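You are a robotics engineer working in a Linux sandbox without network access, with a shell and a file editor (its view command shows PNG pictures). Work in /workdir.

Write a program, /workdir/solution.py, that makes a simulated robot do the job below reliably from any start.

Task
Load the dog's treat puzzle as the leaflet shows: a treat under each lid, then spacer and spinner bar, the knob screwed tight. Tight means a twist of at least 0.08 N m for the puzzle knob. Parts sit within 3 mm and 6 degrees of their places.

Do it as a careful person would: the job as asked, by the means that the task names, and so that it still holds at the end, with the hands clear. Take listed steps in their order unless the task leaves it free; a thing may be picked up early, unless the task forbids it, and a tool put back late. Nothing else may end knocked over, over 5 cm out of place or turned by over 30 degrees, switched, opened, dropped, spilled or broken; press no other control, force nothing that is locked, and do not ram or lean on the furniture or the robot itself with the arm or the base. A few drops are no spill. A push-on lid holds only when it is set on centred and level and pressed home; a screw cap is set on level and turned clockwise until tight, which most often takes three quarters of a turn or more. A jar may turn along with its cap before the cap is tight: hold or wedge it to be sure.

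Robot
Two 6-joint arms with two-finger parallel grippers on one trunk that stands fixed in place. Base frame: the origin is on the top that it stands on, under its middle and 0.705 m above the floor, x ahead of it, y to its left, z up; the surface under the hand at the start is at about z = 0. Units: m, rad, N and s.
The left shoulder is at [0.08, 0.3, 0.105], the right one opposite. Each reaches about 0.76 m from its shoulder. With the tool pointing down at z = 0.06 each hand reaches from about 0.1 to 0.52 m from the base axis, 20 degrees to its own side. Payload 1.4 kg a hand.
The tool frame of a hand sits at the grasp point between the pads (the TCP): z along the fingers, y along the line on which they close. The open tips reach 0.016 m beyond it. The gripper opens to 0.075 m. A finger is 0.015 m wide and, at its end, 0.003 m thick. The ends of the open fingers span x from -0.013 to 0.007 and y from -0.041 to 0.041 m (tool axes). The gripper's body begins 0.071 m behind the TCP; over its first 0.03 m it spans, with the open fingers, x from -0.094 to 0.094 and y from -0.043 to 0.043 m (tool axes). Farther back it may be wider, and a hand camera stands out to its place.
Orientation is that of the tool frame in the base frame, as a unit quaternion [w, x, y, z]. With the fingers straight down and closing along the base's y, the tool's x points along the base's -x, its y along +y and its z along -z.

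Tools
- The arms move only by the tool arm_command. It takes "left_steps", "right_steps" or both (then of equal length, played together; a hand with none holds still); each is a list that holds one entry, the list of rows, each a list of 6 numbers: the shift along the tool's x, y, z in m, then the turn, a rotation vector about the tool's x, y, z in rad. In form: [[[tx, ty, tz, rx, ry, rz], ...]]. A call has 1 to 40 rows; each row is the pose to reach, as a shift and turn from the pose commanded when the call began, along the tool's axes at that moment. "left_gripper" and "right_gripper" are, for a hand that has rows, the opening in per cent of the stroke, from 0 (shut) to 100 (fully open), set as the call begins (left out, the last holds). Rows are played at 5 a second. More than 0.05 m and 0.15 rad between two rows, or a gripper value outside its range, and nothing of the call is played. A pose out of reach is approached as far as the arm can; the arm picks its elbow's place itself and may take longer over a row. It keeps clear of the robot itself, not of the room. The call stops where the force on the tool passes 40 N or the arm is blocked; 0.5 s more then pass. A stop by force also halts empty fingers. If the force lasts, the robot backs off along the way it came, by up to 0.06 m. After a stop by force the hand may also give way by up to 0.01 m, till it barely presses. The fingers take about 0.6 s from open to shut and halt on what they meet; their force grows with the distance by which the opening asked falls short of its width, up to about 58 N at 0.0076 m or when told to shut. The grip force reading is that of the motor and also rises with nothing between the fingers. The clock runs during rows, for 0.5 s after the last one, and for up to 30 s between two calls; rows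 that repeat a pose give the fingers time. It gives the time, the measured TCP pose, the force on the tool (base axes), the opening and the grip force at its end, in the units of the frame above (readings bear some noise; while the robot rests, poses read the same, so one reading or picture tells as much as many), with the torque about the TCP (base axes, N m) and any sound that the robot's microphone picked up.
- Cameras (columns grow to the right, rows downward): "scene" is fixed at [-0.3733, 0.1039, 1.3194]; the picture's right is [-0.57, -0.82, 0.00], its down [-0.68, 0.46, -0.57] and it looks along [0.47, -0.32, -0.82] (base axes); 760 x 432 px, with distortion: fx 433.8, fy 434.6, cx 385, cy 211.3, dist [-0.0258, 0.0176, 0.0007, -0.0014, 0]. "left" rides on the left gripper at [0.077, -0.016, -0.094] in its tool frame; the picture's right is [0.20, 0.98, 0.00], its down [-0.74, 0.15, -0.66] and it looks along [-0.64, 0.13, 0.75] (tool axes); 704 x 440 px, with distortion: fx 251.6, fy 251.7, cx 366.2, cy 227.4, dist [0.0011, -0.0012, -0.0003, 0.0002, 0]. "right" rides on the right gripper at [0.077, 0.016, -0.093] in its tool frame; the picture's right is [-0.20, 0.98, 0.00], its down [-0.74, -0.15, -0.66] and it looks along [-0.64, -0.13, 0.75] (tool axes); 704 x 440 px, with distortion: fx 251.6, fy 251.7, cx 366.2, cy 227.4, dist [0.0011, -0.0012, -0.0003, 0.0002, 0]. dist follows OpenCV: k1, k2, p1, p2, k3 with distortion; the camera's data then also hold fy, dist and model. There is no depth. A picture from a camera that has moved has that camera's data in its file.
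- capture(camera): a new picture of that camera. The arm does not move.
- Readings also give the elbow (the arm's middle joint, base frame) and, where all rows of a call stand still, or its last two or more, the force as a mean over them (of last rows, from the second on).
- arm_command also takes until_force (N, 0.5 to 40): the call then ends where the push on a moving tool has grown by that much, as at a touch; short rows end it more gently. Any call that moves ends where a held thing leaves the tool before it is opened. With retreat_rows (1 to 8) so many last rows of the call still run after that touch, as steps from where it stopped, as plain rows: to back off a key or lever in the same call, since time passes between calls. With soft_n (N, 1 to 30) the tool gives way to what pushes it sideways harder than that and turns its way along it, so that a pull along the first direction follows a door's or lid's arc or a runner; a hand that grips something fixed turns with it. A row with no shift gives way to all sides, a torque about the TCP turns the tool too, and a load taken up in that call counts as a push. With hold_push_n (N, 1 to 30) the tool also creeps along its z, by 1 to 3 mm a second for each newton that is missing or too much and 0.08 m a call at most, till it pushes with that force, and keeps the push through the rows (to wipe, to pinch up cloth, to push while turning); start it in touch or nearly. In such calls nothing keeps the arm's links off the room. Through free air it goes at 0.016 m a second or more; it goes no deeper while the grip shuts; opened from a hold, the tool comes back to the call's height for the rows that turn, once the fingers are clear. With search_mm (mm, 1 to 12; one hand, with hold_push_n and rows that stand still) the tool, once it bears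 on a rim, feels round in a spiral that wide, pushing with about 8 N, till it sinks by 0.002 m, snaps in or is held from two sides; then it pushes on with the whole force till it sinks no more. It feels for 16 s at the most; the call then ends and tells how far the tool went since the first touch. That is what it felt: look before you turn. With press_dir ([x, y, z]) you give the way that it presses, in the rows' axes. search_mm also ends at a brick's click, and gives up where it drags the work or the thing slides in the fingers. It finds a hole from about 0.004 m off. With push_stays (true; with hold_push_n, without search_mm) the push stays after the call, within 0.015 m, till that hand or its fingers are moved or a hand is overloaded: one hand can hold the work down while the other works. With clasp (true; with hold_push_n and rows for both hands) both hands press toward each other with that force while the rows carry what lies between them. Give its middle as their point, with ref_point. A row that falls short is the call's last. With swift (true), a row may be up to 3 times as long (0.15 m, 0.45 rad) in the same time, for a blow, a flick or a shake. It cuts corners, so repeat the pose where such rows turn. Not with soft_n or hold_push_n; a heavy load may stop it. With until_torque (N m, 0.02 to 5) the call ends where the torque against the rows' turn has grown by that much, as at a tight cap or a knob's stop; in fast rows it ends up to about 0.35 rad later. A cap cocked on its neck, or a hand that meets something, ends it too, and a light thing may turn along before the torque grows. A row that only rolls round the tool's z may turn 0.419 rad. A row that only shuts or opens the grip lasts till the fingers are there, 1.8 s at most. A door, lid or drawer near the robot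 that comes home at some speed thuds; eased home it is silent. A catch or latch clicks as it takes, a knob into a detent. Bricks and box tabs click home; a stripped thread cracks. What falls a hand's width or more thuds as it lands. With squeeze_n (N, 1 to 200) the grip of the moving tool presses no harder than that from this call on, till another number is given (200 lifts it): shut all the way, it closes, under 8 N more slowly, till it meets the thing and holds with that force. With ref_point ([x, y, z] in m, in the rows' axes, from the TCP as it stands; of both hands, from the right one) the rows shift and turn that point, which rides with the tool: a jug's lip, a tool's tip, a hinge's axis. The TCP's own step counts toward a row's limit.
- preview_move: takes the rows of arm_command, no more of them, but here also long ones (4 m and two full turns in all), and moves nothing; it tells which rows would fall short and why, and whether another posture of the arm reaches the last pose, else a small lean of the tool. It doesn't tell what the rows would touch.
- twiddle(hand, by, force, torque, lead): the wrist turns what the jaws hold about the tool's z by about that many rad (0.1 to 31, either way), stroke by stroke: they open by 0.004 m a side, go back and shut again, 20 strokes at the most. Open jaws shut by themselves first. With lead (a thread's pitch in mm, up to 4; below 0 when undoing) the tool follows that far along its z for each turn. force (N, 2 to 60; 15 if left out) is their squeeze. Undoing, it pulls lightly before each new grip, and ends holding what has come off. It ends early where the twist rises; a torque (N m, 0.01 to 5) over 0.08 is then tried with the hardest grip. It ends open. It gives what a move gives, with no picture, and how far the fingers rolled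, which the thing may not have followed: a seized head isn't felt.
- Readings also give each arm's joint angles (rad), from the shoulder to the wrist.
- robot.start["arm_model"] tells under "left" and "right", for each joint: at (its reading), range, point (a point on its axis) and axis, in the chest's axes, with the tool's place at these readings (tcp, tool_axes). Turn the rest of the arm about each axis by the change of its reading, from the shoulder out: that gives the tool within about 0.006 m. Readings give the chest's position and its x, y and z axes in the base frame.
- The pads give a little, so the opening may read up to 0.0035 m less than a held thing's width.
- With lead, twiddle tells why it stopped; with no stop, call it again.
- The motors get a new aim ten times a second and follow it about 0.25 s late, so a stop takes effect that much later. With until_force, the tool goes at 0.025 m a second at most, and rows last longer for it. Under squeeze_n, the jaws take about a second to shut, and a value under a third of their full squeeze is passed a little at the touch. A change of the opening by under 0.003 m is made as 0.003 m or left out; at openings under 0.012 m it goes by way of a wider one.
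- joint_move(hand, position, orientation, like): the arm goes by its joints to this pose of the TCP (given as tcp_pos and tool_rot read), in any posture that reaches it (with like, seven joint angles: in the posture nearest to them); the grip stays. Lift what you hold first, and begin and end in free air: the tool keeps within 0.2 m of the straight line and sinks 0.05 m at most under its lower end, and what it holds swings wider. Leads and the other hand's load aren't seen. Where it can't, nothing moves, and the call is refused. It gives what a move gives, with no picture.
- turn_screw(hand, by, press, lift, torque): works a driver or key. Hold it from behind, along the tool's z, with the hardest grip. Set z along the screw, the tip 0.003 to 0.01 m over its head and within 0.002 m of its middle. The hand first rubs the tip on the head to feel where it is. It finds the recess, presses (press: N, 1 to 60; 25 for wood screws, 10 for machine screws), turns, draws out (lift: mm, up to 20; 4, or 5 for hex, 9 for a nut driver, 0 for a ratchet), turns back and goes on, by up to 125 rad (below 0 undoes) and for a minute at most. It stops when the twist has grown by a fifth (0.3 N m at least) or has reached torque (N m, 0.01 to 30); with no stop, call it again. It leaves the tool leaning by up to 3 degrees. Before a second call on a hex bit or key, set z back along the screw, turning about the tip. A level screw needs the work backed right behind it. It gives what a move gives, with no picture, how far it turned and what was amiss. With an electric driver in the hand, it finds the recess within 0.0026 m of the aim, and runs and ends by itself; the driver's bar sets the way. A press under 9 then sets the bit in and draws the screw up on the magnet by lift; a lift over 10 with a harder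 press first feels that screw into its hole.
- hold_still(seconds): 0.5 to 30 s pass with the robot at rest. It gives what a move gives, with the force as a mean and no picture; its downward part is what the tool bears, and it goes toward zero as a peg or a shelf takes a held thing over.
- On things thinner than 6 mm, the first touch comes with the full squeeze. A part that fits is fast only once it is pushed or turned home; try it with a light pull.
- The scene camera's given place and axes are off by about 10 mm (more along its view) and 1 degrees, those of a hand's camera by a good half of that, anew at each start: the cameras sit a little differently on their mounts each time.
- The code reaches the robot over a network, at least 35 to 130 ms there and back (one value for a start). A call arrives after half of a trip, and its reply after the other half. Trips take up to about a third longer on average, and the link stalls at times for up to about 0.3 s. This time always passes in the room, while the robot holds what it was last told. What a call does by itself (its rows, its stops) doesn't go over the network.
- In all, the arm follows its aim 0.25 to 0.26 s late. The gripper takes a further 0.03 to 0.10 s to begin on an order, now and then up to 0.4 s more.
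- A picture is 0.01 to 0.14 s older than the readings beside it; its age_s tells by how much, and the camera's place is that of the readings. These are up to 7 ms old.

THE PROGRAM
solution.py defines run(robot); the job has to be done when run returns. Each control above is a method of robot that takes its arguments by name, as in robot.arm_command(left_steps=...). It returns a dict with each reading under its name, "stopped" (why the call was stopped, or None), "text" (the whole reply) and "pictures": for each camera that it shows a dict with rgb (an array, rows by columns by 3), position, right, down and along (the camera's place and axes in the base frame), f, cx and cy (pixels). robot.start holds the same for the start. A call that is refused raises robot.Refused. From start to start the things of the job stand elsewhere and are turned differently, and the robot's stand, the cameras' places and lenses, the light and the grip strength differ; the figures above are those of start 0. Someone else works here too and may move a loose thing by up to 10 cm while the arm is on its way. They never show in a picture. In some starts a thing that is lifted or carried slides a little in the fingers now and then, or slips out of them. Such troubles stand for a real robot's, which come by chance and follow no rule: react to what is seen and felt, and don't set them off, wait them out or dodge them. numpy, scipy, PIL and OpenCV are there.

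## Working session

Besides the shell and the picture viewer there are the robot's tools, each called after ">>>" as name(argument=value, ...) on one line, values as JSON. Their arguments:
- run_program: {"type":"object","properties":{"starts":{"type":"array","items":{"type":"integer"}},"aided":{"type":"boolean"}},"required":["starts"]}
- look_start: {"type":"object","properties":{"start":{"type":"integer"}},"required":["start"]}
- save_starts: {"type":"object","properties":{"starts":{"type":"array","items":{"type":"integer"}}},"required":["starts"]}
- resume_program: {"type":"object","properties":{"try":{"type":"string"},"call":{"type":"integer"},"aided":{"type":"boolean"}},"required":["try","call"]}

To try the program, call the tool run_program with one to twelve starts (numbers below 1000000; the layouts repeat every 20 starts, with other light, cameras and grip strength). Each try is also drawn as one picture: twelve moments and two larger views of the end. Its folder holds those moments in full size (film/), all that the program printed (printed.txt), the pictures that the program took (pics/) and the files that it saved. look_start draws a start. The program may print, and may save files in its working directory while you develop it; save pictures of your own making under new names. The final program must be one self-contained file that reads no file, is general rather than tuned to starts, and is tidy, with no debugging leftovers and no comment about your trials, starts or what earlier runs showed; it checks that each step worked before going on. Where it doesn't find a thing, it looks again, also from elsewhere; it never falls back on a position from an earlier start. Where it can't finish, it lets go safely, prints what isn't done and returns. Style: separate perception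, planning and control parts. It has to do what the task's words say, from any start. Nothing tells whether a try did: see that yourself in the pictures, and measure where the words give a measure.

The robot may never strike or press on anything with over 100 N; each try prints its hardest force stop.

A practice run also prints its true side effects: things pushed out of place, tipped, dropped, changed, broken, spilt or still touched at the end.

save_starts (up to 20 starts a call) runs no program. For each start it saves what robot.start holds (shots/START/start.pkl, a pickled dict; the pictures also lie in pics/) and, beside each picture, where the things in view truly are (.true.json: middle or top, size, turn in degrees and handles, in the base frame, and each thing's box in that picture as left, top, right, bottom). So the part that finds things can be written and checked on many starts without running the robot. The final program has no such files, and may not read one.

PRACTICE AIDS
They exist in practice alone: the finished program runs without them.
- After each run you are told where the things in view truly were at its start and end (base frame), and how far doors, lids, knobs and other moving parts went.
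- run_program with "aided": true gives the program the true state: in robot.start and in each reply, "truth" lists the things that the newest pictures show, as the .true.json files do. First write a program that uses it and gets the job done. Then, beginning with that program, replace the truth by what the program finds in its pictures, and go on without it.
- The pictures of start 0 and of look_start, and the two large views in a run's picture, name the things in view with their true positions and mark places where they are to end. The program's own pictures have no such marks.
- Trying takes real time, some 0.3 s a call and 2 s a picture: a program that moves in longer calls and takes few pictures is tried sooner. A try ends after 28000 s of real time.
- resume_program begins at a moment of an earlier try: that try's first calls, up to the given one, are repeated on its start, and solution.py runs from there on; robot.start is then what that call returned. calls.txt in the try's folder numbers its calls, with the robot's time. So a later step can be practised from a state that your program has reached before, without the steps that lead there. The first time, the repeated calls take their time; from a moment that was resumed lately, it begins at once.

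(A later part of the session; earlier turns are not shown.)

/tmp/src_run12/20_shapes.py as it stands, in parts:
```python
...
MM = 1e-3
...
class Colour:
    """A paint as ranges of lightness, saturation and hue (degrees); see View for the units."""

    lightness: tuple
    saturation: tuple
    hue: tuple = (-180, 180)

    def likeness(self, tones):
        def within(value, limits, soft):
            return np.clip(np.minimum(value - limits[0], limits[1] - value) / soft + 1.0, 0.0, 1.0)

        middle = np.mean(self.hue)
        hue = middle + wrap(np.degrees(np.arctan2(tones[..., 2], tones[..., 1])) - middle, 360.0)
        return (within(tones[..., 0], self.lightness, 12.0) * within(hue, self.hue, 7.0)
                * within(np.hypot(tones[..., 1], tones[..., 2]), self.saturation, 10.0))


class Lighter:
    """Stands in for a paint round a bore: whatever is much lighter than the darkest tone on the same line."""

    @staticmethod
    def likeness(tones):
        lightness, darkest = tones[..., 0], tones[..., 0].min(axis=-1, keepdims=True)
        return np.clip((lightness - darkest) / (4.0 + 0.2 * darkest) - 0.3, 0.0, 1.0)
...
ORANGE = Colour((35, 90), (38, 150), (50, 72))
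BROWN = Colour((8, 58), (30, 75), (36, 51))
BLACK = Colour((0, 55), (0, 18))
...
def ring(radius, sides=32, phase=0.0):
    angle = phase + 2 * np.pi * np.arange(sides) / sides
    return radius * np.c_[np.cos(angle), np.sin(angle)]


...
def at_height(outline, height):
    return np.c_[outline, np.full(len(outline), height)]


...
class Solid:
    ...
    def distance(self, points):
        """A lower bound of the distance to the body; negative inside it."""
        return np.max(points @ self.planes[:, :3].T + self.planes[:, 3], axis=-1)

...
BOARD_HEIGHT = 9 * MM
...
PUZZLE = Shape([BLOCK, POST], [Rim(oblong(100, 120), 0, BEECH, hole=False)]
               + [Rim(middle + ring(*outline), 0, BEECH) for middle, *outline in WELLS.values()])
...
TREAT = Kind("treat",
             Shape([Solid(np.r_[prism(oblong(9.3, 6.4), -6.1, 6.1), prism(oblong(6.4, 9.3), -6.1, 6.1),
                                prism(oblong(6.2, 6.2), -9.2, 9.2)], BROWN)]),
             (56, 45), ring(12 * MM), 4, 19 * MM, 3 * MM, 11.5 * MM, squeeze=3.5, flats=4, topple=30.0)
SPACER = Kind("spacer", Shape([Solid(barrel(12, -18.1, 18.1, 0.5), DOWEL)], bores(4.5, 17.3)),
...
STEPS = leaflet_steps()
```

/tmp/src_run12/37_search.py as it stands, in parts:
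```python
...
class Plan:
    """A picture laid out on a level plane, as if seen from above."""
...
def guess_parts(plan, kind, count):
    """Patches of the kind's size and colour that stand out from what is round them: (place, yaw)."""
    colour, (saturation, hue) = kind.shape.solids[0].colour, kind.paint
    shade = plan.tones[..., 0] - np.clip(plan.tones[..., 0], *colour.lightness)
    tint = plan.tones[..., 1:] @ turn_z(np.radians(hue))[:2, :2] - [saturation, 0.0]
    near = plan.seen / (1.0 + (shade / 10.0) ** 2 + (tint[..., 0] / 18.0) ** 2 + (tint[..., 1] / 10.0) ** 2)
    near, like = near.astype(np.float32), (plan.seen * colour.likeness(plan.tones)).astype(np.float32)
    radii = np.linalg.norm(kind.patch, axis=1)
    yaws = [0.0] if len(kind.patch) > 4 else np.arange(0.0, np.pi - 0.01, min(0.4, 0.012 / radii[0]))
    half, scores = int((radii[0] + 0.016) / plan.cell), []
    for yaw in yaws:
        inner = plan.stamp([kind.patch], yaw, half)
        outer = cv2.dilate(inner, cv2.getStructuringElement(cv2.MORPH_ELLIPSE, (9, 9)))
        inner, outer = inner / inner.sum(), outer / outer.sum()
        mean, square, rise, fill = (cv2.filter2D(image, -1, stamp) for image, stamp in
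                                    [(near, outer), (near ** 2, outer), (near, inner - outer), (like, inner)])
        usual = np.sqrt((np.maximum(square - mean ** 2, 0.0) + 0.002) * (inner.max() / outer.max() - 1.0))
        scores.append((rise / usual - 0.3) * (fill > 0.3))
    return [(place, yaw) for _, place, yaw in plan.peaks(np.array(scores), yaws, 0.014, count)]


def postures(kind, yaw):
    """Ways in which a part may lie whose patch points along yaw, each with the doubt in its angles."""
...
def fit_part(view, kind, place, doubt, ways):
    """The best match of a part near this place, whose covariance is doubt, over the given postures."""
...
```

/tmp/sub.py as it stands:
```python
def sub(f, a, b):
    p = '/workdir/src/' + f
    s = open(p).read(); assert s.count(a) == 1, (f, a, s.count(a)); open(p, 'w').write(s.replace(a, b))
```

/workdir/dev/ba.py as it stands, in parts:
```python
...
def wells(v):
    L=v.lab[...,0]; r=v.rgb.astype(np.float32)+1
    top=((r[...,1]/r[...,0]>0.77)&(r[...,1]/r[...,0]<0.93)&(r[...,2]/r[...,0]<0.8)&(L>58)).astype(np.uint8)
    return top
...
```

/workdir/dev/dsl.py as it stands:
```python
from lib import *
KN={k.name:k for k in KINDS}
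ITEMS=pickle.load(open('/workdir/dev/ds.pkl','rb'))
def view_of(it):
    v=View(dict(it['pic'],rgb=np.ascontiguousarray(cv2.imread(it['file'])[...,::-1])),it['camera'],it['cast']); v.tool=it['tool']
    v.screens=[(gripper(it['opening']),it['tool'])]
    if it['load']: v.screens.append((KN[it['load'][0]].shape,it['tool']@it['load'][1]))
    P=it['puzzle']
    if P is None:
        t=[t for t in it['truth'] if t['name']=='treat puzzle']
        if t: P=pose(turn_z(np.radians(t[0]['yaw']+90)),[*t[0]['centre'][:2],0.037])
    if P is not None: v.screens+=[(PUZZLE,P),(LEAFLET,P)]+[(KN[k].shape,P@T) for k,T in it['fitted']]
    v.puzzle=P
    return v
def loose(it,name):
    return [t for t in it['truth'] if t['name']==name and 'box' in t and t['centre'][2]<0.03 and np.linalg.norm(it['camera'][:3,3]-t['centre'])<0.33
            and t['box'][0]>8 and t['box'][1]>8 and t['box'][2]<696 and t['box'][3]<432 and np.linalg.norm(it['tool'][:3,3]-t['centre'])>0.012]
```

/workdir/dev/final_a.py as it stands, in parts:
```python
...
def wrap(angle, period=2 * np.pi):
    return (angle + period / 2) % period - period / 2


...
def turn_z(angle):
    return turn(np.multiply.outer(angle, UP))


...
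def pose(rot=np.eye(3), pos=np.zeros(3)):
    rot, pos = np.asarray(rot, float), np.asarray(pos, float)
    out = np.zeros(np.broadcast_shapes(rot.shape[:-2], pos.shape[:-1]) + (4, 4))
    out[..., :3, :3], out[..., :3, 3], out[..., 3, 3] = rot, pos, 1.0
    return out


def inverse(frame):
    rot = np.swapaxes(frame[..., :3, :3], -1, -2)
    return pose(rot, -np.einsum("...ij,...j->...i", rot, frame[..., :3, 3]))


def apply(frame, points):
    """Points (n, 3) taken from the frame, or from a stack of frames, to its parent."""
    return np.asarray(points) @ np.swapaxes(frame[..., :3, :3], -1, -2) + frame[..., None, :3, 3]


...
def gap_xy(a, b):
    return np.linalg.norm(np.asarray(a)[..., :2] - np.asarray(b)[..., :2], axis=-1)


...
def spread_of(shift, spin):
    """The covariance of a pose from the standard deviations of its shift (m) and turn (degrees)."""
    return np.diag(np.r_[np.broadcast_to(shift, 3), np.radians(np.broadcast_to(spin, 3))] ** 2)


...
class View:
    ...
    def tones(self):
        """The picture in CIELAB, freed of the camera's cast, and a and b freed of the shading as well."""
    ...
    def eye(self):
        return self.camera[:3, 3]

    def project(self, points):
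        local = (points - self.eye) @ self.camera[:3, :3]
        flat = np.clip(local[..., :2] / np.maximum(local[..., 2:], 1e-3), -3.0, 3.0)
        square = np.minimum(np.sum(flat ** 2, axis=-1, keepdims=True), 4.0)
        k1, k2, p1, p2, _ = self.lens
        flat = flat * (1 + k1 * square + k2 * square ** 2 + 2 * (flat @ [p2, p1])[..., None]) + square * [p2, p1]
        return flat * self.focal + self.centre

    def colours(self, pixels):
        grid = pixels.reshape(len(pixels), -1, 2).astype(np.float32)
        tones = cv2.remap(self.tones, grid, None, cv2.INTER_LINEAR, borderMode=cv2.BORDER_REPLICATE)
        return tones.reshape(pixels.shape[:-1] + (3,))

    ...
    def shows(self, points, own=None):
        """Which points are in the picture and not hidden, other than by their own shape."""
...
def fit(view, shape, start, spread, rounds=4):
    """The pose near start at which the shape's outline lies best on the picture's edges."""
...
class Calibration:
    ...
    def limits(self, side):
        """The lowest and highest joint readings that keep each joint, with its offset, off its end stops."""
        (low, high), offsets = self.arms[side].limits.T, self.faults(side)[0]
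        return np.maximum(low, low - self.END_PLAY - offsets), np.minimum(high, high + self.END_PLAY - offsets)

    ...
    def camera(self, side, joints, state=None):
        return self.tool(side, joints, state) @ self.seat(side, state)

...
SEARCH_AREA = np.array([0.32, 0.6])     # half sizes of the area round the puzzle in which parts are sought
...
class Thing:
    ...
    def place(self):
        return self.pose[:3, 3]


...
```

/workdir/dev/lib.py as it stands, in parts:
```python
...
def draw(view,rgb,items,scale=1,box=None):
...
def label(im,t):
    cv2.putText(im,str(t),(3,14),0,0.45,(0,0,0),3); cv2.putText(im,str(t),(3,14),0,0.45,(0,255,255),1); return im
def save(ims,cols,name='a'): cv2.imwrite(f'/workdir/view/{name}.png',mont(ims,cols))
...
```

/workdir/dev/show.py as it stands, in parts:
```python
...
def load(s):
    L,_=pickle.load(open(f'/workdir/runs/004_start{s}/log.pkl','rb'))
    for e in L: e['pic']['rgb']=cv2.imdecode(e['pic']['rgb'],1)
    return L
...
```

View /workdir/view/a.png

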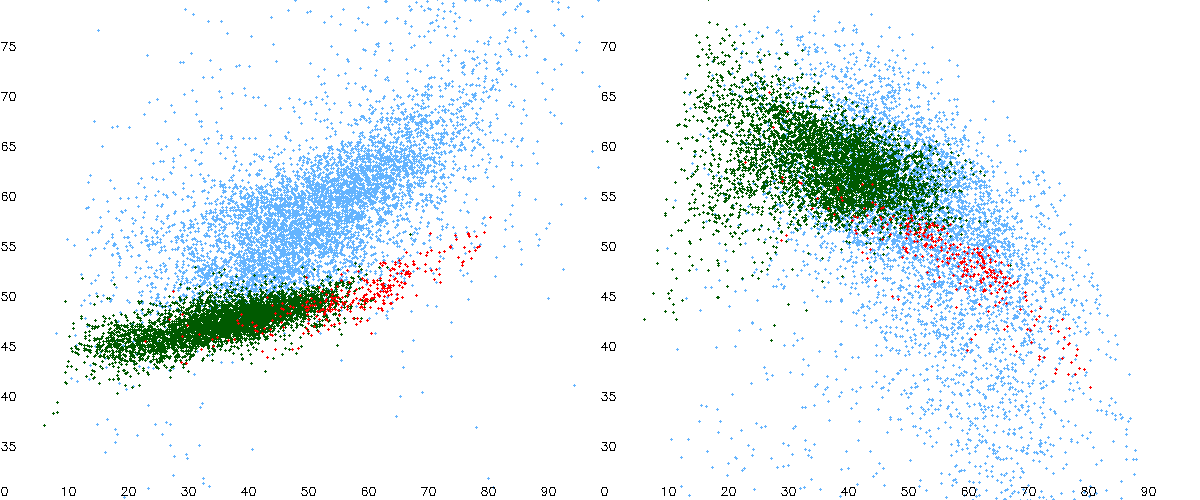

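```bash
cd /workdir/dev && cp -r ../src src_v1 && cat /tmp/sub.py; python - <<'E'
import sys; sys.path.insert(0,'/tmp')
from sub import sub
sub('/workdir/src/20_shapes.py','''    hue: tuple = (-180, 180)

    def likeness(self, tones):
        def within(value, limits, soft):
            return np.clip(np.minimum(value - limits[0], limits[1] - value) / soft + 1.0, 0.0, 1.0)

        middle = np.mean(self.hue)
        hue = middle + wrap(np.degrees(np.arctan2(tones[..., 2], tones[..., 1])) - middle, 360.0)
        return (within(tones[..., 0], self.lightness, 12.0) * within(hue, self.hue, 7.0)
                * within(np.hypot(tones[..., 1], tones[..., 2]), self.saturation, 10.0))
''','''    hue: tuple = (-180, 180)
    bleach: tuple = (0, 0)      # the saturation that it loses and the hue that it gains in the brightest light
    leeway: float = 7.0         # how far beyond its range of hues the likeness fades out

    def unbleached(self, tones):
        """The saturation and hue that these tones would have in dim light, were they of this paint."""
        glare = (tones[..., 0] / 100.0) ** 2
        return (np.hypot(tones[..., 1], tones[..., 2]) + self.bleach[0] * glare,
                np.degrees(np.arctan2(tones[..., 2], tones[..., 1])) - self.bleach[1] * glare)

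    def likeness(self, tones):
        def within(value, limits, soft):
            return np.clip(np.minimum(value - limits[0], limits[1] - value) / soft + 1.0, 0.0, 1.0)

        (saturation, hue), middle = self.unbleached(tones), np.mean(self.hue)
        return (within(tones[..., 0], self.lightness, 12.0) * within(saturation, self.saturation, 10.0)
                * within(middle + wrap(hue - middle, 360.0), self.hue, self.leeway))
''')
sub('/workdir/src/37_search.py','''    colour, (saturation, hue) = kind.shape.solids[0].colour, kind.paint
    shade = plan.tones[..., 0] - np.clip(plan.tones[..., 0], *colour.lightness)
    tint = plan.tones[..., 1:] @ turn_z(np.radians(hue))[:2, :2] - [saturation, 0.0]
    near = plan.seen / (1.0 + (shade / 10.0) ** 2 + (tint[..., 0] / 18.0) ** 2 + (tint[..., 1] / 10.0) ** 2)
''','''    colour = kind.shape.solids[0].colour
    shade = plan.tones[..., 0] - np.clip(plan.tones[..., 0], *colour.lightness)
    saturation, hue = colour.unbleached(plan.tones)
    tint = saturation * np.exp(1j * np.radians(hue - kind.paint[1])) - kind.paint[0]
    near = plan.seen / (1.0 + (shade / 10.0) ** 2 + (tint.real / 18.0) ** 2 + (tint.imag * 0.7 / colour.leeway) ** 2)
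''')
E
cat > bench.py <<'E'
"""true against false treats on the bare table, for variants of the colour model"""
from dsl import *
from multiprocessing import Pool
D=pickle.load(open('ds2.pkl','rb'))
D=[it for it in D if it['tag'] not in('15:88#191','15:88#007')]
def setup(var):
    TREAT.shape.solids[0].colour=Colour(*var[0]); object.__setattr__(TREAT,'paint',var[1])
def one(job):
    k,vs,full=job; it=D[k]; v=view_of(it); out=[]
    P=v.puzzle if v.puzzle is not None else pose(pos=[.317,-.16,0])
    def ok(p):
        m=np.all(np.abs(apply(inverse(P),p)[:,:2])<SEARCH_AREA,axis=1)
        for b in ([0.08,.3],[0.08,-.3]): m&=np.any(np.abs(p[:,:2]-b)>[0.045,0.11],axis=1)
        return m&(gap_xy(p,np.zeros(2))>0.06)
    plan=Plan(v,BOARD_HEIGHT/2+13.5*MM,3*MM,allowed=ok)
    others=[np.array(t['centre']) for t in it['truth'] if t['name']=='dog treat']
    def ex(place):
        ray=(place-v.eye)/(place[2]-v.eye[2]); place=v.eye+ray*(TREAT.foot+BOARD_HEIGHT/2-v.eye[2])
        return fit_part(v,TREAT,place,np.outer(ray,ray)*(5.5*MM)**2+np.diag([5*MM,5*MM,2*MM])**2,postures(TREAT,0))
    for var in vs:
        setup(var); G=[g[0] for g in guess_parts(plan,TREAT,40)]
        false=[i for i,g in enumerate(G) if all(gap_xy(g,o)>0.04 for o in others)]
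        T=[]
        for t in it['found']:
            p=t['pose'][:3,3]; q=v.eye+(p-v.eye)*(plan.points[0,0,2]-v.eye[2])/(p[2]-v.eye[2])
            hit=[i for i,g in enumerate(G) if gap_xy(g,q)<0.013]
            rank=sum(i<hit[0] for i in false) if hit else 99
            m=ex(G[hit[0]] if hit else q) if full else None
            T.append((it['tag'],rank,m.support if full else 0,np.linalg.norm(v.project(m.pose[None,:3,3])-v.project(p[None]))/v.focal[0]*np.linalg.norm(p-v.eye) if full else 0))
        F=[(it['tag'],m.support*(m.share>0.5),np.linalg.norm(m.pose[:3,3]-v.eye),m.pose) for m in (ex(G[i]) for i in false[:3])] if full else []
        out.append((T,F))
    return out
def bench(vs,full=False):
    with Pool(2) as p: R=p.map(one,[(k,vs,full) for k in range(len(D))],8)
    res=[]
    for i,var in enumerate(vs):
        T=[t for r in R for t in r[i][0]]; F=[f for r in R for f in r[i][1]]; rk=np.array([t[1] for t in T]); e=np.array([':88#' in t[0] for t in T])
        s='%s  rank0 %.3f rank<3 %.3f | 88: %.2f %.2f'%(var,(rk[~e]==0).mean(),(rk[~e]<3).mean(),(rk[e]==0).mean(),(rk[e]<3).mean())
        if full:
            su=np.array([t[2] for t in T]); er=np.array([t[3] for t in T]); fs=np.array([f[1] for f in F if f[2]<0.25])
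            s+='\n    true %s 88 %s off>3mm %d | false %s  >0.4: %.3f'%(np.percentile(su[~e],[2,10,50]),np.percentile(su[e],[10,50]),(er>0.003).sum(),np.percentile(fs,[50,90,98]),(fs>0.4).mean())
        print(s,flush=True); res.append((T,F))
    return res
OLD=(((8,58),(30,75),(36,51)),(56,45))
if __name__=='__main__':
    vs=[OLD]+[(((8,78),(38,85),(36,h),(42,17),lee),(64,ph)) for h,lee in[(48,7),(47,5),(47,3.5)] for ph in (42,44)]
    bench(vs)
E
grep -n "class Solid" -A8 ../src/20_shapes.py; grep -n "class Kind" -B1 -A4 ../src/20_shapes.py; time python bench.py
```

```text
def sub(f, a, b):
    p = '/workdir/src/' + f
    s = open(p).read(); assert s.count(a) == 1, (f, a, s.count(a)); open(p, 'w').write(s.replace(a, b))
74:class Solid:
75-    """A convex body, given by its corners in millimetres. One with no colour only hides others."""
76-
77-    def __init__(self, corners, colour=None):
78-        hull = ConvexHull(np.asarray(corners) * MM)
79-        face, corner = np.nonzero(hull.neighbors > np.arange(len(hull.neighbors))[:, None])
80-        other = hull.neighbors[face, corner]
81-        bent = np.sum(hull.equations[face, :3] * hull.equations[other, :3], axis=1) < 1.0 - 1e-9
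82-        ends = hull.simplices[face[:, None], (corner[:, None] + [1, 2]) % 3]
181-@dataclass(eq=False)
182:class Kind:
183-    """A kind of part. Its frame lies in its middle, with z up along its axis; lengths are in metres."""
184-
185-    name: str
186-    shape: ShapeTraceback (most recent call last):
  File "<stdin>", line 3, in <module>
  File "/tmp/sub.py", line 3, in sub
    s = open(p).read(); assert s.count(a) == 1, (f, a, s.count(a)); open(p, 'w').write(s.replace(a, b))
        ~~~~^^^
FileNotFoundError: [Errno 2] No such file or directory: '/workdir/src//workdir/src/20_shapes.py'
multiprocessing.pool.RemoteTraceback: 
"""
Traceback (most recent call last):
  File "/workdir/dev/bench.py", line 21, in one
    setup(var); G=[g[0] for g in guess_parts(plan,TREAT,40)]
    ~~~~~^^^^^
  File "/workdir/dev/bench.py", line 7, in setup
    TREAT.shape.solids[0].colour=Colour(*var[0]); object.__setattr__(TREAT,'paint',var[1])
                                 ~~~~~~^^^^^^^^^
TypeError: Colour.__init__() takes from 3 to 4 positional arguments but 6 were given
"""

The above exception was the direct cause of the following exception:

Traceback (most recent call last):
  File "/workdir/dev/bench.py", line 47, in <module>
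    bench(vs)
    ~~~~~^^^^
  File "/workdir/dev/bench.py", line 34, in bench
    with Pool(2) as p: R=p.map(one,[(k,vs,full) for k in range(len(D))],8)
                         ~~~~~^^^^^^^^^^^^^^^^^^^^^^^^^^^^^^^^^^^^^^^^^^^^
TypeError: Colour.__init__() takes from 3 to 4 positional arguments but 6 were given

real	0m3.696s
user	0m5.153s
sys	0m0.248s
```

```bash
cd /workdir/dev && python - <<'E'
import sys; sys.path.insert(0,'/tmp')
from sub import sub
sub('20_shapes.py','''    hue: tuple = (-180, 180)

    def likeness(self, tones):
        def within(value, limits, soft):
            return np.clip(np.minimum(value - limits[0], limits[1] - value) / soft + 1.0, 0.0, 1.0)

        middle = np.mean(self.hue)
        hue = middle + wrap(np.degrees(np.arctan2(tones[..., 2], tones[..., 1])) - middle, 360.0)
        return (within(tones[..., 0], self.lightness, 12.0) * within(hue, self.hue, 7.0)
                * within(np.hypot(tones[..., 1], tones[..., 2]), self.saturation, 10.0))
''','''    hue: tuple = (-180, 180)
    bleach: tuple = (0, 0)      # the saturation that it loses and the hue that it gains in the brightest light
    leeway: float = 7.0         # how far beyond its range of hues the likeness fades out

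    def unbleached(self, tones):
        """The saturation and hue that these tones would have in dim light, were they of this paint."""
        glare = (tones[..., 0] / 100.0) ** 2
        return (np.hypot(tones[..., 1], tones[..., 2]) + self.bleach[0] * glare,
                np.degrees(np.arctan2(tones[..., 2], tones[..., 1])) - self.bleach[1] * glare)

    def likeness(self, tones):
        def within(value, limits, soft):
            return np.clip(np.minimum(value - limits[0], limits[1] - value) / soft + 1.0, 0.0, 1.0)

        (saturation, hue), middle = self.unbleached(tones), np.mean(self.hue)
        return (within(tones[..., 0], self.lightness, 12.0) * within(saturation, self.saturation, 10.0)
                * within(middle + wrap(hue - middle, 360.0), self.hue, self.leeway))
''')
sub('37_search.py','''    colour, (saturation, hue) = kind.shape.solids[0].colour, kind.paint
    shade = plan.tones[..., 0] - np.clip(plan.tones[..., 0], *colour.lightness)
    tint = plan.tones[..., 1:] @ turn_z(np.radians(hue))[:2, :2] - [saturation, 0.0]
    near = plan.seen / (1.0 + (shade / 10.0) ** 2 + (tint[..., 0] / 18.0) ** 2 + (tint[..., 1] / 10.0) ** 2)
''','''    colour = kind.shape.solids[0].colour
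    shade = plan.tones[..., 0] - np.clip(plan.tones[..., 0], *colour.lightness)
    saturation, hue = colour.unbleached(plan.tones)
    tint = saturation * np.exp(1j * np.radians(hue - kind.paint[1])) - kind.paint[0]
    near = plan.seen / (1.0 + (shade / 10.0) ** 2 + (tint.real / 18.0) ** 2 + (tint.imag * 0.7 / colour.leeway) ** 2)
''')
E
export OMP_NUM_THREADS=1 OPENBLAS_NUM_THREADS=1; time python bench.py
```

```text
(((8, 58), (30, 75), (36, 51)), (56, 45))  rank0 0.833 rank<3 0.968 | 88: 0.07 0.22
(((8, 78), (38, 85), (36, 48), (42, 17), 7), (64, 42))  rank0 0.816 rank<3 0.956 | 88: 0.56 0.81
(((8, 78), (38, 85), (36, 48), (42, 17), 7), (64, 44))  rank0 0.728 rank<3 0.910 | 88: 0.33 0.67
(((8, 78), (38, 85), (36, 47), (42, 17), 5), (64, 42))  rank0 0.888 rank<3 0.973 | 88: 0.74 0.93
(((8, 78), (38, 85), (36, 47), (42, 17), 5), (64, 44))  rank0 0.823 rank<3 0.947 | 88: 0.41 0.74
(((8, 78), (38, 85), (36, 47), (42, 17), 3.5), (64, 42))  rank0 0.910 rank<3 0.981 | 88: 0.70 0.93
(((8, 78), (38, 85), (36, 47), (42, 17), 3.5), (64, 44))  rank0 0.874 rank<3 0.968 | 88: 0.59 0.85
real	0m24.802s
user	0m45.356s
sys	0m0.463s
```

```bash
cd /workdir/dev && export OMP_NUM_THREADS=1 OPENBLAS_NUM_THREADS=1; cat > b2.py <<'E'
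from bench import *
vs=[(((8,78),(38,85),(36,47),(bs,bh),lee),(ps,ph)) for bs,bh in[(42,17),(42,13)] for lee in (5,3.5) for ps,ph in [(64,40),(60,42),(60,40),(56,42)]]
bench(vs)
vs=[OLD]+[(((8,78),(38,85),(36,h),(42,17),lee),(62,42)) for h,lee in[(48,7),(48,5),(47,5),(46,5),(47,3.5),(48,3.5)]]
bench(vs,True)
E
time python b2.py
```

```text
(((8, 78), (38, 85), (36, 47), (42, 17), 5), (64, 40))  rank0 0.896 rank<3 0.973 | 88: 0.70 0.93
(((8, 78), (38, 85), (36, 47), (42, 17), 5), (60, 42))  rank0 0.850 rank<3 0.947 | 88: 0.63 0.89
(((8, 78), (38, 85), (36, 47), (42, 17), 5), (60, 40))  rank0 0.850 rank<3 0.951 | 88: 0.63 0.89
(((8, 78), (38, 85), (36, 47), (42, 17), 5), (56, 42))  rank0 0.782 rank<3 0.900 | 88: 0.59 0.81
(((8, 78), (38, 85), (36, 47), (42, 17), 3.5), (64, 40))  rank0 0.903 rank<3 0.964 | 88: 0.74 0.96
(((8, 78), (38, 85), (36, 47), (42, 17), 3.5), (60, 42))  rank0 0.867 rank<3 0.959 | 88: 0.59 0.93
(((8, 78), (38, 85), (36, 47), (42, 17), 3.5), (60, 40))  rank0 0.862 rank<3 0.951 | 88: 0.63 0.96
(((8, 78), (38, 85), (36, 47), (42, 17), 3.5), (56, 42))  rank0 0.845 rank<3 0.932 | 88: 0.56 0.89
(((8, 78), (38, 85), (36, 47), (42, 13), 5), (64, 40))  rank0 0.922 rank<3 0.981 | 88: 0.78 0.93
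(((8, 78), (38, 85), (36, 47), (42, 13), 5), (60, 42))  rank0 0.883 rank<3 0.966 | 88: 0.67 0.89
(((8, 78), (38, 85), (36, 47), (42, 13), 5), (60, 40))  rank0 0.886 rank<3 0.966 | 88: 0.59 0.89
(((8, 78), (38, 85), (36, 47), (42, 13), 5), (56, 42))  rank0 0.830 rank<3 0.932 | 88: 0.59 0.89
(((8, 78), (38, 85), (36, 47), (42, 13), 3.5), (64, 40))  rank0 0.927 rank<3 0.973 | 88: 0.74 0.96
(((8, 78), (38, 85), (36, 47), (42, 13), 3.5), (60, 42))  rank0 0.920 rank<3 0.971 | 88: 0.63 0.96
(((8, 78), (38, 85), (36, 47), (42, 13), 3.5), (60, 40))  rank0 0.903 rank<3 0.956 | 88: 0.67 0.96
(((8, 78), (38, 85), (36, 47), (42, 13), 3.5), (56, 42))  rank0 0.876 rank<3 0.954 | 88: 0.63 0.89
(((8, 58), (30, 75), (36, 51)), (56, 45))  rank0 0.833 rank<3 0.968 | 88: 0.07 0.22
    true [0.4  0.45 0.59] 88 [0.25 0.39] off>3mm 6 | false [0.19 0.31 0.38]  >0.4: 0.011
(((8, 78), (38, 85), (36, 48), (42, 17), 7), (62, 42))  rank0 0.808 rank<3 0.942 | 88: 0.59 0.81
    true [0.4  0.45 0.6 ] 88 [0.46 0.55] off>3mm 4 | false [0.18 0.32 0.4 ]  >0.4: 0.022
(((8, 78), (38, 85), (36, 48), (42, 17), 5), (62, 42))  rank0 0.867 rank<3 0.961 | 88: 0.70 0.93
    true [0.42 0.48 0.62] 88 [0.48 0.57] off>3mm 4 | false [0.16 0.28 0.38]  >0.4: 0.011
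(((8, 78), (38, 85), (36, 47), (42, 17), 5), (62, 42))  rank0 0.871 rank<3 0.961 | 88: 0.70 0.93
    true [0.43 0.48 0.62] 88 [0.49 0.58] off>3mm 5 | false [0.13 0.24 0.31]  >0.4: 0.003
(((8, 78), (38, 85), (36, 46), (42, 17), 5), (62, 42))  rank0 0.881 rank<3 0.964 | 88: 0.70 0.93
    true [0.41 0.46 0.6 ] 88 [0.48 0.59] off>3mm 4 | false [0.1  0.19 0.26]  >0.4: 0.002
(((8, 78), (38, 85), (36, 47), (42, 17), 3.5), (62, 42))  rank0 0.891 rank<3 0.966 | 88: 0.67 0.93
    true [0.43 0.48 0.62] 88 [0.49 0.59] off>3mm 4 | false [0.11 0.23 0.3 ]  >0.4: 0.004
(((8, 78), (38, 85), (36, 48), (42, 17), 3.5), (62, 42))  rank0 0.888 rank<3 0.966 | 88: 0.67 0.93
    true [0.43 0.49 0.63] 88 [0.45 0.58] off>3mm 5 | false [0.14 0.26 0.35]  >0.4: 0.005
real	4m34.041s
user	8m45.283s
sys	0m0.835s
```

```bash
cd /workdir/dev && export OMP_NUM_THREADS=1 OPENBLAS_NUM_THREADS=1; cat > b3.py <<'E'
from bench import *
vs=[(((8,78),(38,85),(36,47.5),(bs,14),lee),(ps,ph)) for bs in(42,30) for lee in (5,4) for ps,ph in [(64,41),(68,41),(72,41),(68,43)]]
bench(vs)
base=[it['cast'].copy() for it in D]
for g in ([1,1,1],[1.03,1,1],[0.97,1,1],[1,1,1.04],[1,1,.96]):
    for it,c in zip(D,base): it['cast']=c*g
    print(g); bench([OLD,(((8,78),(38,85),(36,47.5),(42,14),5),(68,41))],True)
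E
time python b3.py
```

```text
(((8, 78), (38, 85), (36, 47.5), (42, 14), 5), (64, 41))  rank0 0.915 rank<3 0.983 | 88: 0.74 0.93
(((8, 78), (38, 85), (36, 47.5), (42, 14), 5), (68, 41))  rank0 0.934 rank<3 0.985 | 88: 0.74 0.93
(((8, 78), (38, 85), (36, 47.5), (42, 14), 5), (72, 41))  rank0 0.942 rank<3 0.981 | 88: 0.74 0.89
(((8, 78), (38, 85), (36, 47.5), (42, 14), 5), (68, 43))  rank0 0.910 rank<3 0.978 | 88: 0.63 0.89
(((8, 78), (38, 85), (36, 47.5), (42, 14), 4), (64, 41))  rank0 0.917 rank<3 0.978 | 88: 0.78 0.93
(((8, 78), (38, 85), (36, 47.5), (42, 14), 4), (68, 41))  rank0 0.944 rank<3 0.985 | 88: 0.85 0.93
(((8, 78), (38, 85), (36, 47.5), (42, 14), 4), (72, 41))  rank0 0.961 rank<3 0.985 | 88: 0.81 0.93
(((8, 78), (38, 85), (36, 47.5), (42, 14), 4), (68, 43))  rank0 0.937 rank<3 0.985 | 88: 0.74 0.89
(((8, 78), (38, 85), (36, 47.5), (30, 14), 5), (64, 41))  rank0 0.937 rank<3 0.983 | 88: 0.74 0.93
(((8, 78), (38, 85), (36, 47.5), (30, 14), 5), (68, 41))  rank0 0.947 rank<3 0.985 | 88: 0.74 0.89
(((8, 78), (38, 85), (36, 47.5), (30, 14), 5), (72, 41))  rank0 0.939 rank<3 0.978 | 88: 0.56 0.89
(((8, 78), (38, 85), (36, 47.5), (30, 14), 5), (68, 43))  rank0 0.917 rank<3 0.976 | 88: 0.41 0.78
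(((8, 78), (38, 85), (36, 47.5), (30, 14), 4), (64, 41))  rank0 0.947 rank<3 0.983 | 88: 0.78 0.93
(((8, 78), (38, 85), (36, 47.5), (30, 14), 4), (68, 41))  rank0 0.959 rank<3 0.985 | 88: 0.78 0.93
(((8, 78), (38, 85), (36, 47.5), (30, 14), 4), (72, 41))  rank0 0.964 rank<3 0.985 | 88: 0.78 0.93
(((8, 78), (38, 85), (36, 47.5), (30, 14), 4), (68, 43))  rank0 0.949 rank<3 0.983 | 88: 0.63 0.89
[1, 1, 1]
(((8, 58), (30, 75), (36, 51)), (56, 45))  rank0 0.833 rank<3 0.968 | 88: 0.07 0.22
    true [0.4  0.45 0.59] 88 [0.25 0.39] off>3mm 6 | false [0.19 0.31 0.38]  >0.4: 0.011
(((8, 78), (38, 85), (36, 47.5), (42, 14), 5), (68, 41))  rank0 0.934 rank<3 0.985 | 88: 0.74 0.93
    true [0.43 0.49 0.62] 88 [0.49 0.58] off>3mm 5 | false [0.13 0.23 0.31]  >0.4: 0.002
[1.03, 1, 1]
(((8, 58), (30, 75), (36, 51)), (56, 45))  rank0 0.908 rank<3 0.981 | 88: 0.11 0.33
    true [0.41 0.47 0.61] 88 [0.25 0.35] off>3mm 5 | false [0.15 0.26 0.31]  >0.4: 0.002
(((8, 78), (38, 85), (36, 47.5), (42, 14), 5), (68, 41))  rank0 0.964 rank<3 0.985 | 88: 0.81 0.93
    true [0.38 0.44 0.58] 88 [0.41 0.54] off>3mm 4 | false [0.08 0.15 0.2 ]  >0.4: 0.003
[0.97, 1, 1]
(((8, 58), (30, 75), (36, 51)), (56, 45))  rank0 0.706 rank<3 0.905 | 88: 0.07 0.22
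    true [0.36 0.42 0.55] 88 [0.24 0.37] off>3mm 8 | false [0.22 0.36 0.45]  >0.4: 0.051
(((8, 78), (38, 85), (36, 47.5), (42, 14), 5), (68, 41))  rank0 0.896 rank<3 0.968 | 88: 0.67 0.93
    true [0.39 0.46 0.6 ] 88 [0.45 0.55] off>3mm 4 | false [0.19 0.32 0.41]  >0.4: 0.022
[1, 1, 1.04]
(((8, 58), (30, 75), (36, 51)), (56, 45))  rank0 0.888 rank<3 0.983 | 88: 0.15 0.44
    true [0.41 0.47 0.6 ] 88 [0.23 0.34] off>3mm 4 | false [0.16 0.26 0.32]  >0.4: 0.003
(((8, 78), (38, 85), (36, 47.5), (42, 14), 5), (68, 41))  rank0 0.964 rank<3 0.985 | 88: 0.85 0.96
    true [0.4  0.45 0.57] 88 [0.4  0.53] off>3mm 4 | false [0.08 0.15 0.19]  >0.4: 0.000
[1, 1, 0.96]
(((8, 58), (30, 75), (36, 51)), (56, 45))  rank0 0.752 rank<3 0.915 | 88: 0.04 0.07
    true [0.36 0.43 0.56] 88 [0.25 0.36] off>3mm 8 | false [0.22 0.36 0.44]  >0.4: 0.047
(((8, 78), (38, 85), (36, 47.5), (42, 14), 5), (68, 41))  rank0 0.893 rank<3 0.978 | 88: 0.59 0.85
    true [0.4  0.46 0.61] 88 [0.48 0.56] off>3mm 4 | false [0.19 0.33 0.42]  >0.4: 0.033
real	5m33.545s
user	10m44.141s
sys	0m1.317s
```

```bash
cd /workdir/dev && export OMP_NUM_THREADS=1 OPENBLAS_NUM_THREADS=1; python - <<'E'
import sys; sys.path.insert(0,'/tmp')
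from sub import sub
sub('20_shapes.py','BROWN = Colour((8, 58), (30, 75), (36, 51))','BROWN = Colour((8, 78), (38, 85), (36, 47.5), bleach=(42, 14), leeway=5.0)')
sub('20_shapes.py','(56, 45), ring(12 * MM)','(68, 41), ring(12 * MM)')
E
sed -n 181,200p ../src/20_shapes.py
cat > b4.py <<'E'
from dsl import *
OLD=Colour((8,58),(30,75),(36,51)); NEW=BROWN
W=[t for t in STEPS if t.kind is TREAT]
held=[]; wells=[]
for it in ITEMS:
    if it['puzzle'] is None: continue
    if any('lid' in k for k,_ in it['fitted']): continue
    v=None
    if it['load'] and it['load'][0]=='treat':
        v=view_of(it); r=[]
        for c in (OLD,NEW):
            TREAT.shape.solids[0].colour=c; m=fit(v,TREAT.shape,it['tool']@it['load'][1],spread_of(1.5*MM,4)); r.append(m)
        held.append((r[0].support,r[1].support,1e3*np.linalg.norm((r[0].pose-r[1].pose)[:3,3])))
    elif not it['load']:
        for task in W:
            p=(it['puzzle']@task.place)[:3,3]
            if np.linalg.norm(p-it['tool'][:3,3])>0.09: continue
            v=v or view_of(it); v.screens=[s for s in v.screens if s[0] is not TREAT.shape]
            there=any(t['name']=='dog treat' and gap_xy(np.array(t['centre']),p)<0.03 and t['centre'][2]<0.025 for t in it['truth'])
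            points = task.place[:3, 3] + at_height(np.mgrid[-30:30, -30:30].reshape(2, -1).T * MM, TREAT.foot)
            eye = apply(inverse(it['puzzle']), [v.eye])[0]
            mouth = points + (eye - points) * points[:, 2:] / (points[:, 2:] - eye[2])
            inside = np.maximum(task.cavity.distance(points), task.cavity.distance(mouth)) < -1 * MM
            points = apply(it['puzzle'], points); ok=inside&v.shows(points,PUZZLE); t=v.colours(v.project(points))
            wells.append((there,gap_xy(p,it['tool'][:3,3])<0.03,*[np.sum(ok&(c.likeness(t)>th)) for c,th in[(OLD,.7),(NEW,.7),(NEW,0.3),(NEW,0.1)]]))
H=np.array(held); print(len(H)); print(np.percentile(H,[1,10,50,90,99],axis=0))
A=np.array(wells)
for name,m in[('there, over it',(A[:,0]==1)&(A[:,1]==1)),('empty',A[:,0]==0)]: print(name,m.sum()); print(np.percentile(A[m,2:],[0,2,10,50,90,99,100],axis=0))
E
time python b4.py
```

```text
@lru_cache(maxsize=None)
def gripper(opening):
    """The gripper's shape at this opening."""
    return Shape([Solid((corners + [0, opening / MM / 2, 0]) * [1, side, 1], GREY)
                  for corners in (FINGER_BLADE, FINGER_BACK) for side in (-1, 1)] + [PALM])


@dataclass(eq=False)
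class Kind:
    """A kind of part. Its frame lies in its middle, with z up along its axis; lengths are in metres."""

    name: str
    shape: Shape
    paint: tuple                # its usual saturation and hue
    patch: np.ndarray           # the outline that it roughly covers in a picture laid out from above
    turns: int                  # in how many positions round its axis it looks the same; 0 for all
    width: float                # across the place where it is gripped
    hold: float                 # the height of that place in its frame
    depth: float                # how far beyond the TCP the pads take that place
    squeeze: float = 25.0
519
[[0.48 0.36 0.  ]
 [0.62 0.48 0.02]
 [0.73 0.6  0.12]
 [0.84 0.77 1.09]
 [0.88 0.87 2.45]]
there, over it 151
[[  0.    0.    0.    0. ]
 [  0.    0.    0.    0. ]
 [280.  228.  261.  275. ]
 [341.  286.  316.  330. ]
 [379.  312.  340.  367. ]
 [440.5 340.5 383.5 417. ]
 [471.  344.  393.  444. ]]
empty 6
[[ 0.    0.    0.    0.  ]
 [ 0.    0.    0.    0.  ]
 [ 0.    0.    0.    0.  ]
 [ 5.    0.    0.    1.5 ]
 [32.5   0.    1.    9.5 ]
 [42.85  0.    1.    9.95]
 [44.    0.    1.   10.  ]]
real	0m33.668s
user	0m33.390s
sys	0m0.364s
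```

```bash
cd /workdir/dev && export OMP_NUM_THREADS=1 OPENBLAS_NUM_THREADS=1; cat > b5.py <<'E'
from dsl import *
Cs=[Colour((8,58),(30,75),(36,51)),BROWN,Colour((8,78),(30,85),(36,47.5),(42,14),5),Colour((8,78),(30,85),(36,48),(42,14),6),Colour((8,78),(30,85),(36,48.5),(42,14),7),Colour((8,78),(30,85),(36,50),(42,14),7)]
held=[]; ims=[]; errs=[]
for it in ITEMS:
    if it['load'] and it['load'][0]=='treat':
        v=view_of(it); r=[]
        for c in Cs:
            TREAT.shape.solids[0].colour=c; m=fit(v,TREAT.shape,it['tool']@it['load'][1],spread_of(1.5*MM,4)); r.append(m)
        held.append([m.support for m in r]+[1e3*np.linalg.norm((r[0].pose-m.pose)[:3,3]) for m in r[1:]])
        c=v.project(r[0].pose[None,:3,3])[0]
        if len(held)%3==0: ims.append((held[-1][len(Cs)],label(draw(v,v.rgb,[(TREAT.shape,r[0].pose,(0,255,0)),(TREAT.shape,r[1].pose,(255,0,255))],3,(c[0]-35,c[1]-35,70,70)),it['tag'])))
H=np.array(held); print(np.percentile(H,[1,10,50,90,99],axis=0))
ims.sort(key=lambda x:-x[0]); save([i for _,i in ims[:18]],6)
E
python b5.py
```

```text
[[0.48 0.36 0.41 0.46 0.47 0.47 0.   0.   0.   0.   0.  ]
 [0.62 0.48 0.5  0.54 0.57 0.59 0.02 0.01 0.01 0.   0.  ]
 [0.73 0.6  0.61 0.65 0.67 0.71 0.12 0.13 0.06 0.03 0.02]
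 [0.84 0.77 0.8  0.82 0.84 0.84 1.09 1.18 0.38 0.18 0.09]
 [0.88 0.87 0.87 0.88 0.88 0.88 2.45 2.42 2.18 1.09 0.28]]
```

View /workdir/view/a.png

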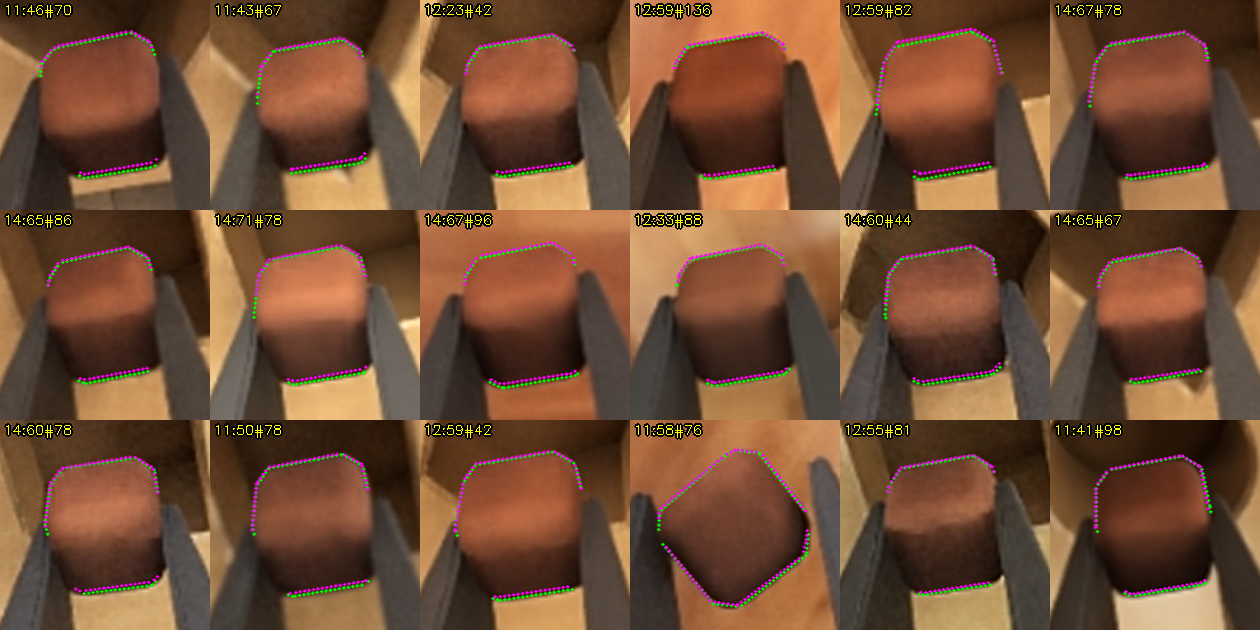

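```bash
cd /workdir/dev && export OMP_NUM_THREADS=1 OPENBLAS_NUM_THREADS=1; cat > b6.py <<'E'
import bench
from bench import *
def mk(m,tau):
    def likeness(self,tones):
        def within(value, limits, soft):
            return np.clip(np.minimum(value - limits[0], limits[1] - value) / soft + 1.0, 0.0, 1.0)
        (saturation, hue), middle = self.unbleached(tones), np.mean(self.hue)
        lee=self.leeway+(m*np.clip(1-tones[...,0]/tau,0,1) if self.bleach[0] else 0)
        return (within(tones[..., 0], self.lightness, 12.0) * within(saturation, self.saturation, 10.0)* within(middle + wrap(hue - middle, 360.0), self.hue, lee))
    return likeness
V=[it for it in ITEMS if it['load'] and it['load'][0]=='treat'][::2]; views=[view_of(it) for it in V]
def held(c):
    TREAT.shape.solids[0].colour=c
    return [fit(v,TREAT.shape,it['tool']@it['load'][1],spread_of(1.5*MM,4)) for v,it in zip(views,V)]
ref=held(Colour(*OLD[0]))
for m,tau in [(10,40),(20,40),(20,30),(30,35)]:
    Colour.likeness=mk(m,tau); var=(((8,78),(32,85),(36,47.5),(42,14),5),(68,41))
    r=held(Colour(*var[0])); print(m,tau,'held',np.percentile([x.support for x in r],[1,10,50]),np.percentile([1e3*np.linalg.norm((a.pose-b.pose)[:3,3]) for a,b in zip(r,ref)],[50,90,99]))
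    bench([var],True)
E
python b6.py
```

```text
10 40 held [0.49 0.57 0.67] [0.03 0.12 0.4 ]
(((8, 78), (32, 85), (36, 47.5), (42, 14), 5), (68, 41))  rank0 0.932 rank<3 0.985 | 88: 0.74 0.93
    true [0.42 0.48 0.61] 88 [0.49 0.58] off>3mm 4 | false [0.15 0.25 0.31]  >0.4: 0.002
20 40 held [0.51 0.59 0.69] [0.02 0.11 0.3 ]
(((8, 78), (32, 85), (36, 47.5), (42, 14), 5), (68, 41))  rank0 0.932 rank<3 0.985 | 88: 0.74 0.93
    true [0.41 0.47 0.59] 88 [0.49 0.57] off>3mm 5 | false [0.16 0.27 0.33]  >0.4: 0.008
20 30 held [0.49 0.57 0.68] [0.03 0.14 0.38]
(((8, 78), (32, 85), (36, 47.5), (42, 14), 5), (68, 41))  rank0 0.934 rank<3 0.985 | 88: 0.74 0.93
    true [0.42 0.48 0.61] 88 [0.49 0.58] off>3mm 5 | false [0.14 0.25 0.31]  >0.4: 0.002
30 35 held [0.5  0.59 0.69] [0.03 0.13 0.3 ]
(((8, 78), (32, 85), (36, 47.5), (42, 14), 5), (68, 41))  rank0 0.932 rank<3 0.985 | 88: 0.74 0.93
    true [0.41 0.47 0.6 ] 88 [0.49 0.58] off>3mm 5 | false [0.16 0.27 0.32]  >0.4: 0.003
```

```bash
cd /workdir/dev && export OMP_NUM_THREADS=1 OPENBLAS_NUM_THREADS=1; python - <<'E'
import sys; sys.path.insert(0,'/tmp')
from sub import sub
sub('20_shapes.py','BROWN = Colour((8, 78), (38, 85), (36, 47.5), bleach=(42, 14), leeway=5.0)','BROWN = Colour((8, 78), (32, 85), (36, 47.5), bleach=(42, 14), leeway=(25, 5))')
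sub('20_shapes.py','''    leeway: float = 7.0         # how far beyond its range of hues the likeness fades out
''','''    leeway: tuple = (7, 7)      # how far beyond its range of hues the likeness fades out: in the dark, in the light
''')
sub('20_shapes.py','''        (saturation, hue), middle = self.unbleached(tones), np.mean(self.hue)
        return (within(tones[..., 0], self.lightness, 12.0) * within(saturation, self.saturation, 10.0)
                * within(middle + wrap(hue - middle, 360.0), self.hue, self.leeway))
''','''        lightness, (saturation, hue), middle = tones[..., 0], self.unbleached(tones), np.mean(self.hue)
        return (within(lightness, self.lightness, 12.0) * within(saturation, self.saturation, 10.0)
                * within(middle + wrap(hue - middle, 360.0), self.hue, np.interp(lightness, [0, 30], self.leeway)))
''')
sub('37_search.py','''    saturation, hue = colour.unbleached(plan.tones)
    tint = saturation * np.exp(1j * np.radians(hue - kind.paint[1])) - kind.paint[0]
    near = plan.seen / (1.0 + (shade / 10.0) ** 2 + (tint.real / 18.0) ** 2 + (tint.imag * 0.7 / colour.leeway) ** 2)
''','''    saturation, hue = colour.unbleached(plan.tones)
    tint = saturation * np.exp(1j * np.radians(hue - kind.paint[1])) - kind.paint[0]
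    near = plan.seen / (1.0 + (shade / 10.0) ** 2 + (tint.real / 18.0) ** 2 + 0.5 * (tint.imag / colour.leeway[1]) ** 2)
''')
sub('20_shapes.py','''    paint: tuple                # its usual saturation and hue
''','''    paint: tuple                # the saturation and hue by which it is told from its surroundings
''')
E
python b4.py
cat > curve.py <<'E'
from dsl import *
D=pickle.load(open('ds2.pkl','rb')); R=[]
for it in D:
    v=view_of(it); im=cv2.GaussianBlur(v.rgb.astype(np.float32),(0,0),0.7)/v.cast
    for t in it['found']:
        if t['sup']<0.35: continue
        p=t['pose'][:3,3]; c=v.project(p[None])[0]; w=0.019*v.focal[0]/((p-v.eye)@v.camera[:3,2])
        q=(c+np.r_[ring(w*.15,3),ring(w*.33,8)]).round().astype(int); R+=list(im[q[:,1],q[:,0]])
R=np.array(R)
for g in range(30,200,15):
    m=np.abs(R[:,1]-g)<5
    if m.sum()>3: print(g,m.sum(),np.median(R[m],0))
E
python curve.py
```

```text
519
[[0.48 0.49 0.  ]
 [0.62 0.57 0.  ]
 [0.73 0.69 0.03]
 [0.84 0.83 0.15]
 [0.88 0.88 0.9 ]]
there, over it 151
[[  0.    0.    0.    0. ]
 [  0.    0.    0.    0. ]
 [280.  269.  335.  392. ]
 [341.  328.  432.  527. ]
 [379.  367.  528.  626. ]
 [440.5 423.5 576.  685.5]
 [471.  436.  602.  761. ]]
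empty 6
[[  0.     0.     0.     0.  ]
 [  0.     0.     0.     0.  ]
 [  0.     0.     0.     0.  ]
 [  5.     4.5  192.5  339.5 ]
 [ 32.5   27.   297.5  565.  ]
 [ 42.85  35.1  331.25 595.6 ]
 [ 44.    36.   335.   599.  ]]
30 102 [62.57 32.04 20.38]
45 337 [85.88 45.81 31.24]
60 541 [108.84  60.25  41.82]
75 772 [130.65  75.44  52.74]
90 771 [152.16  89.62  63.31]
105 347 [173.05 104.76  74.62]
120 121 [190.96 118.56  85.67]
135 60 [208.13 135.34 100.55]
150 23 [221.63 148.2  111.62]
165 11 [233.45 163.84 125.87]
180 13 [250.78 179.68 141.01]
```

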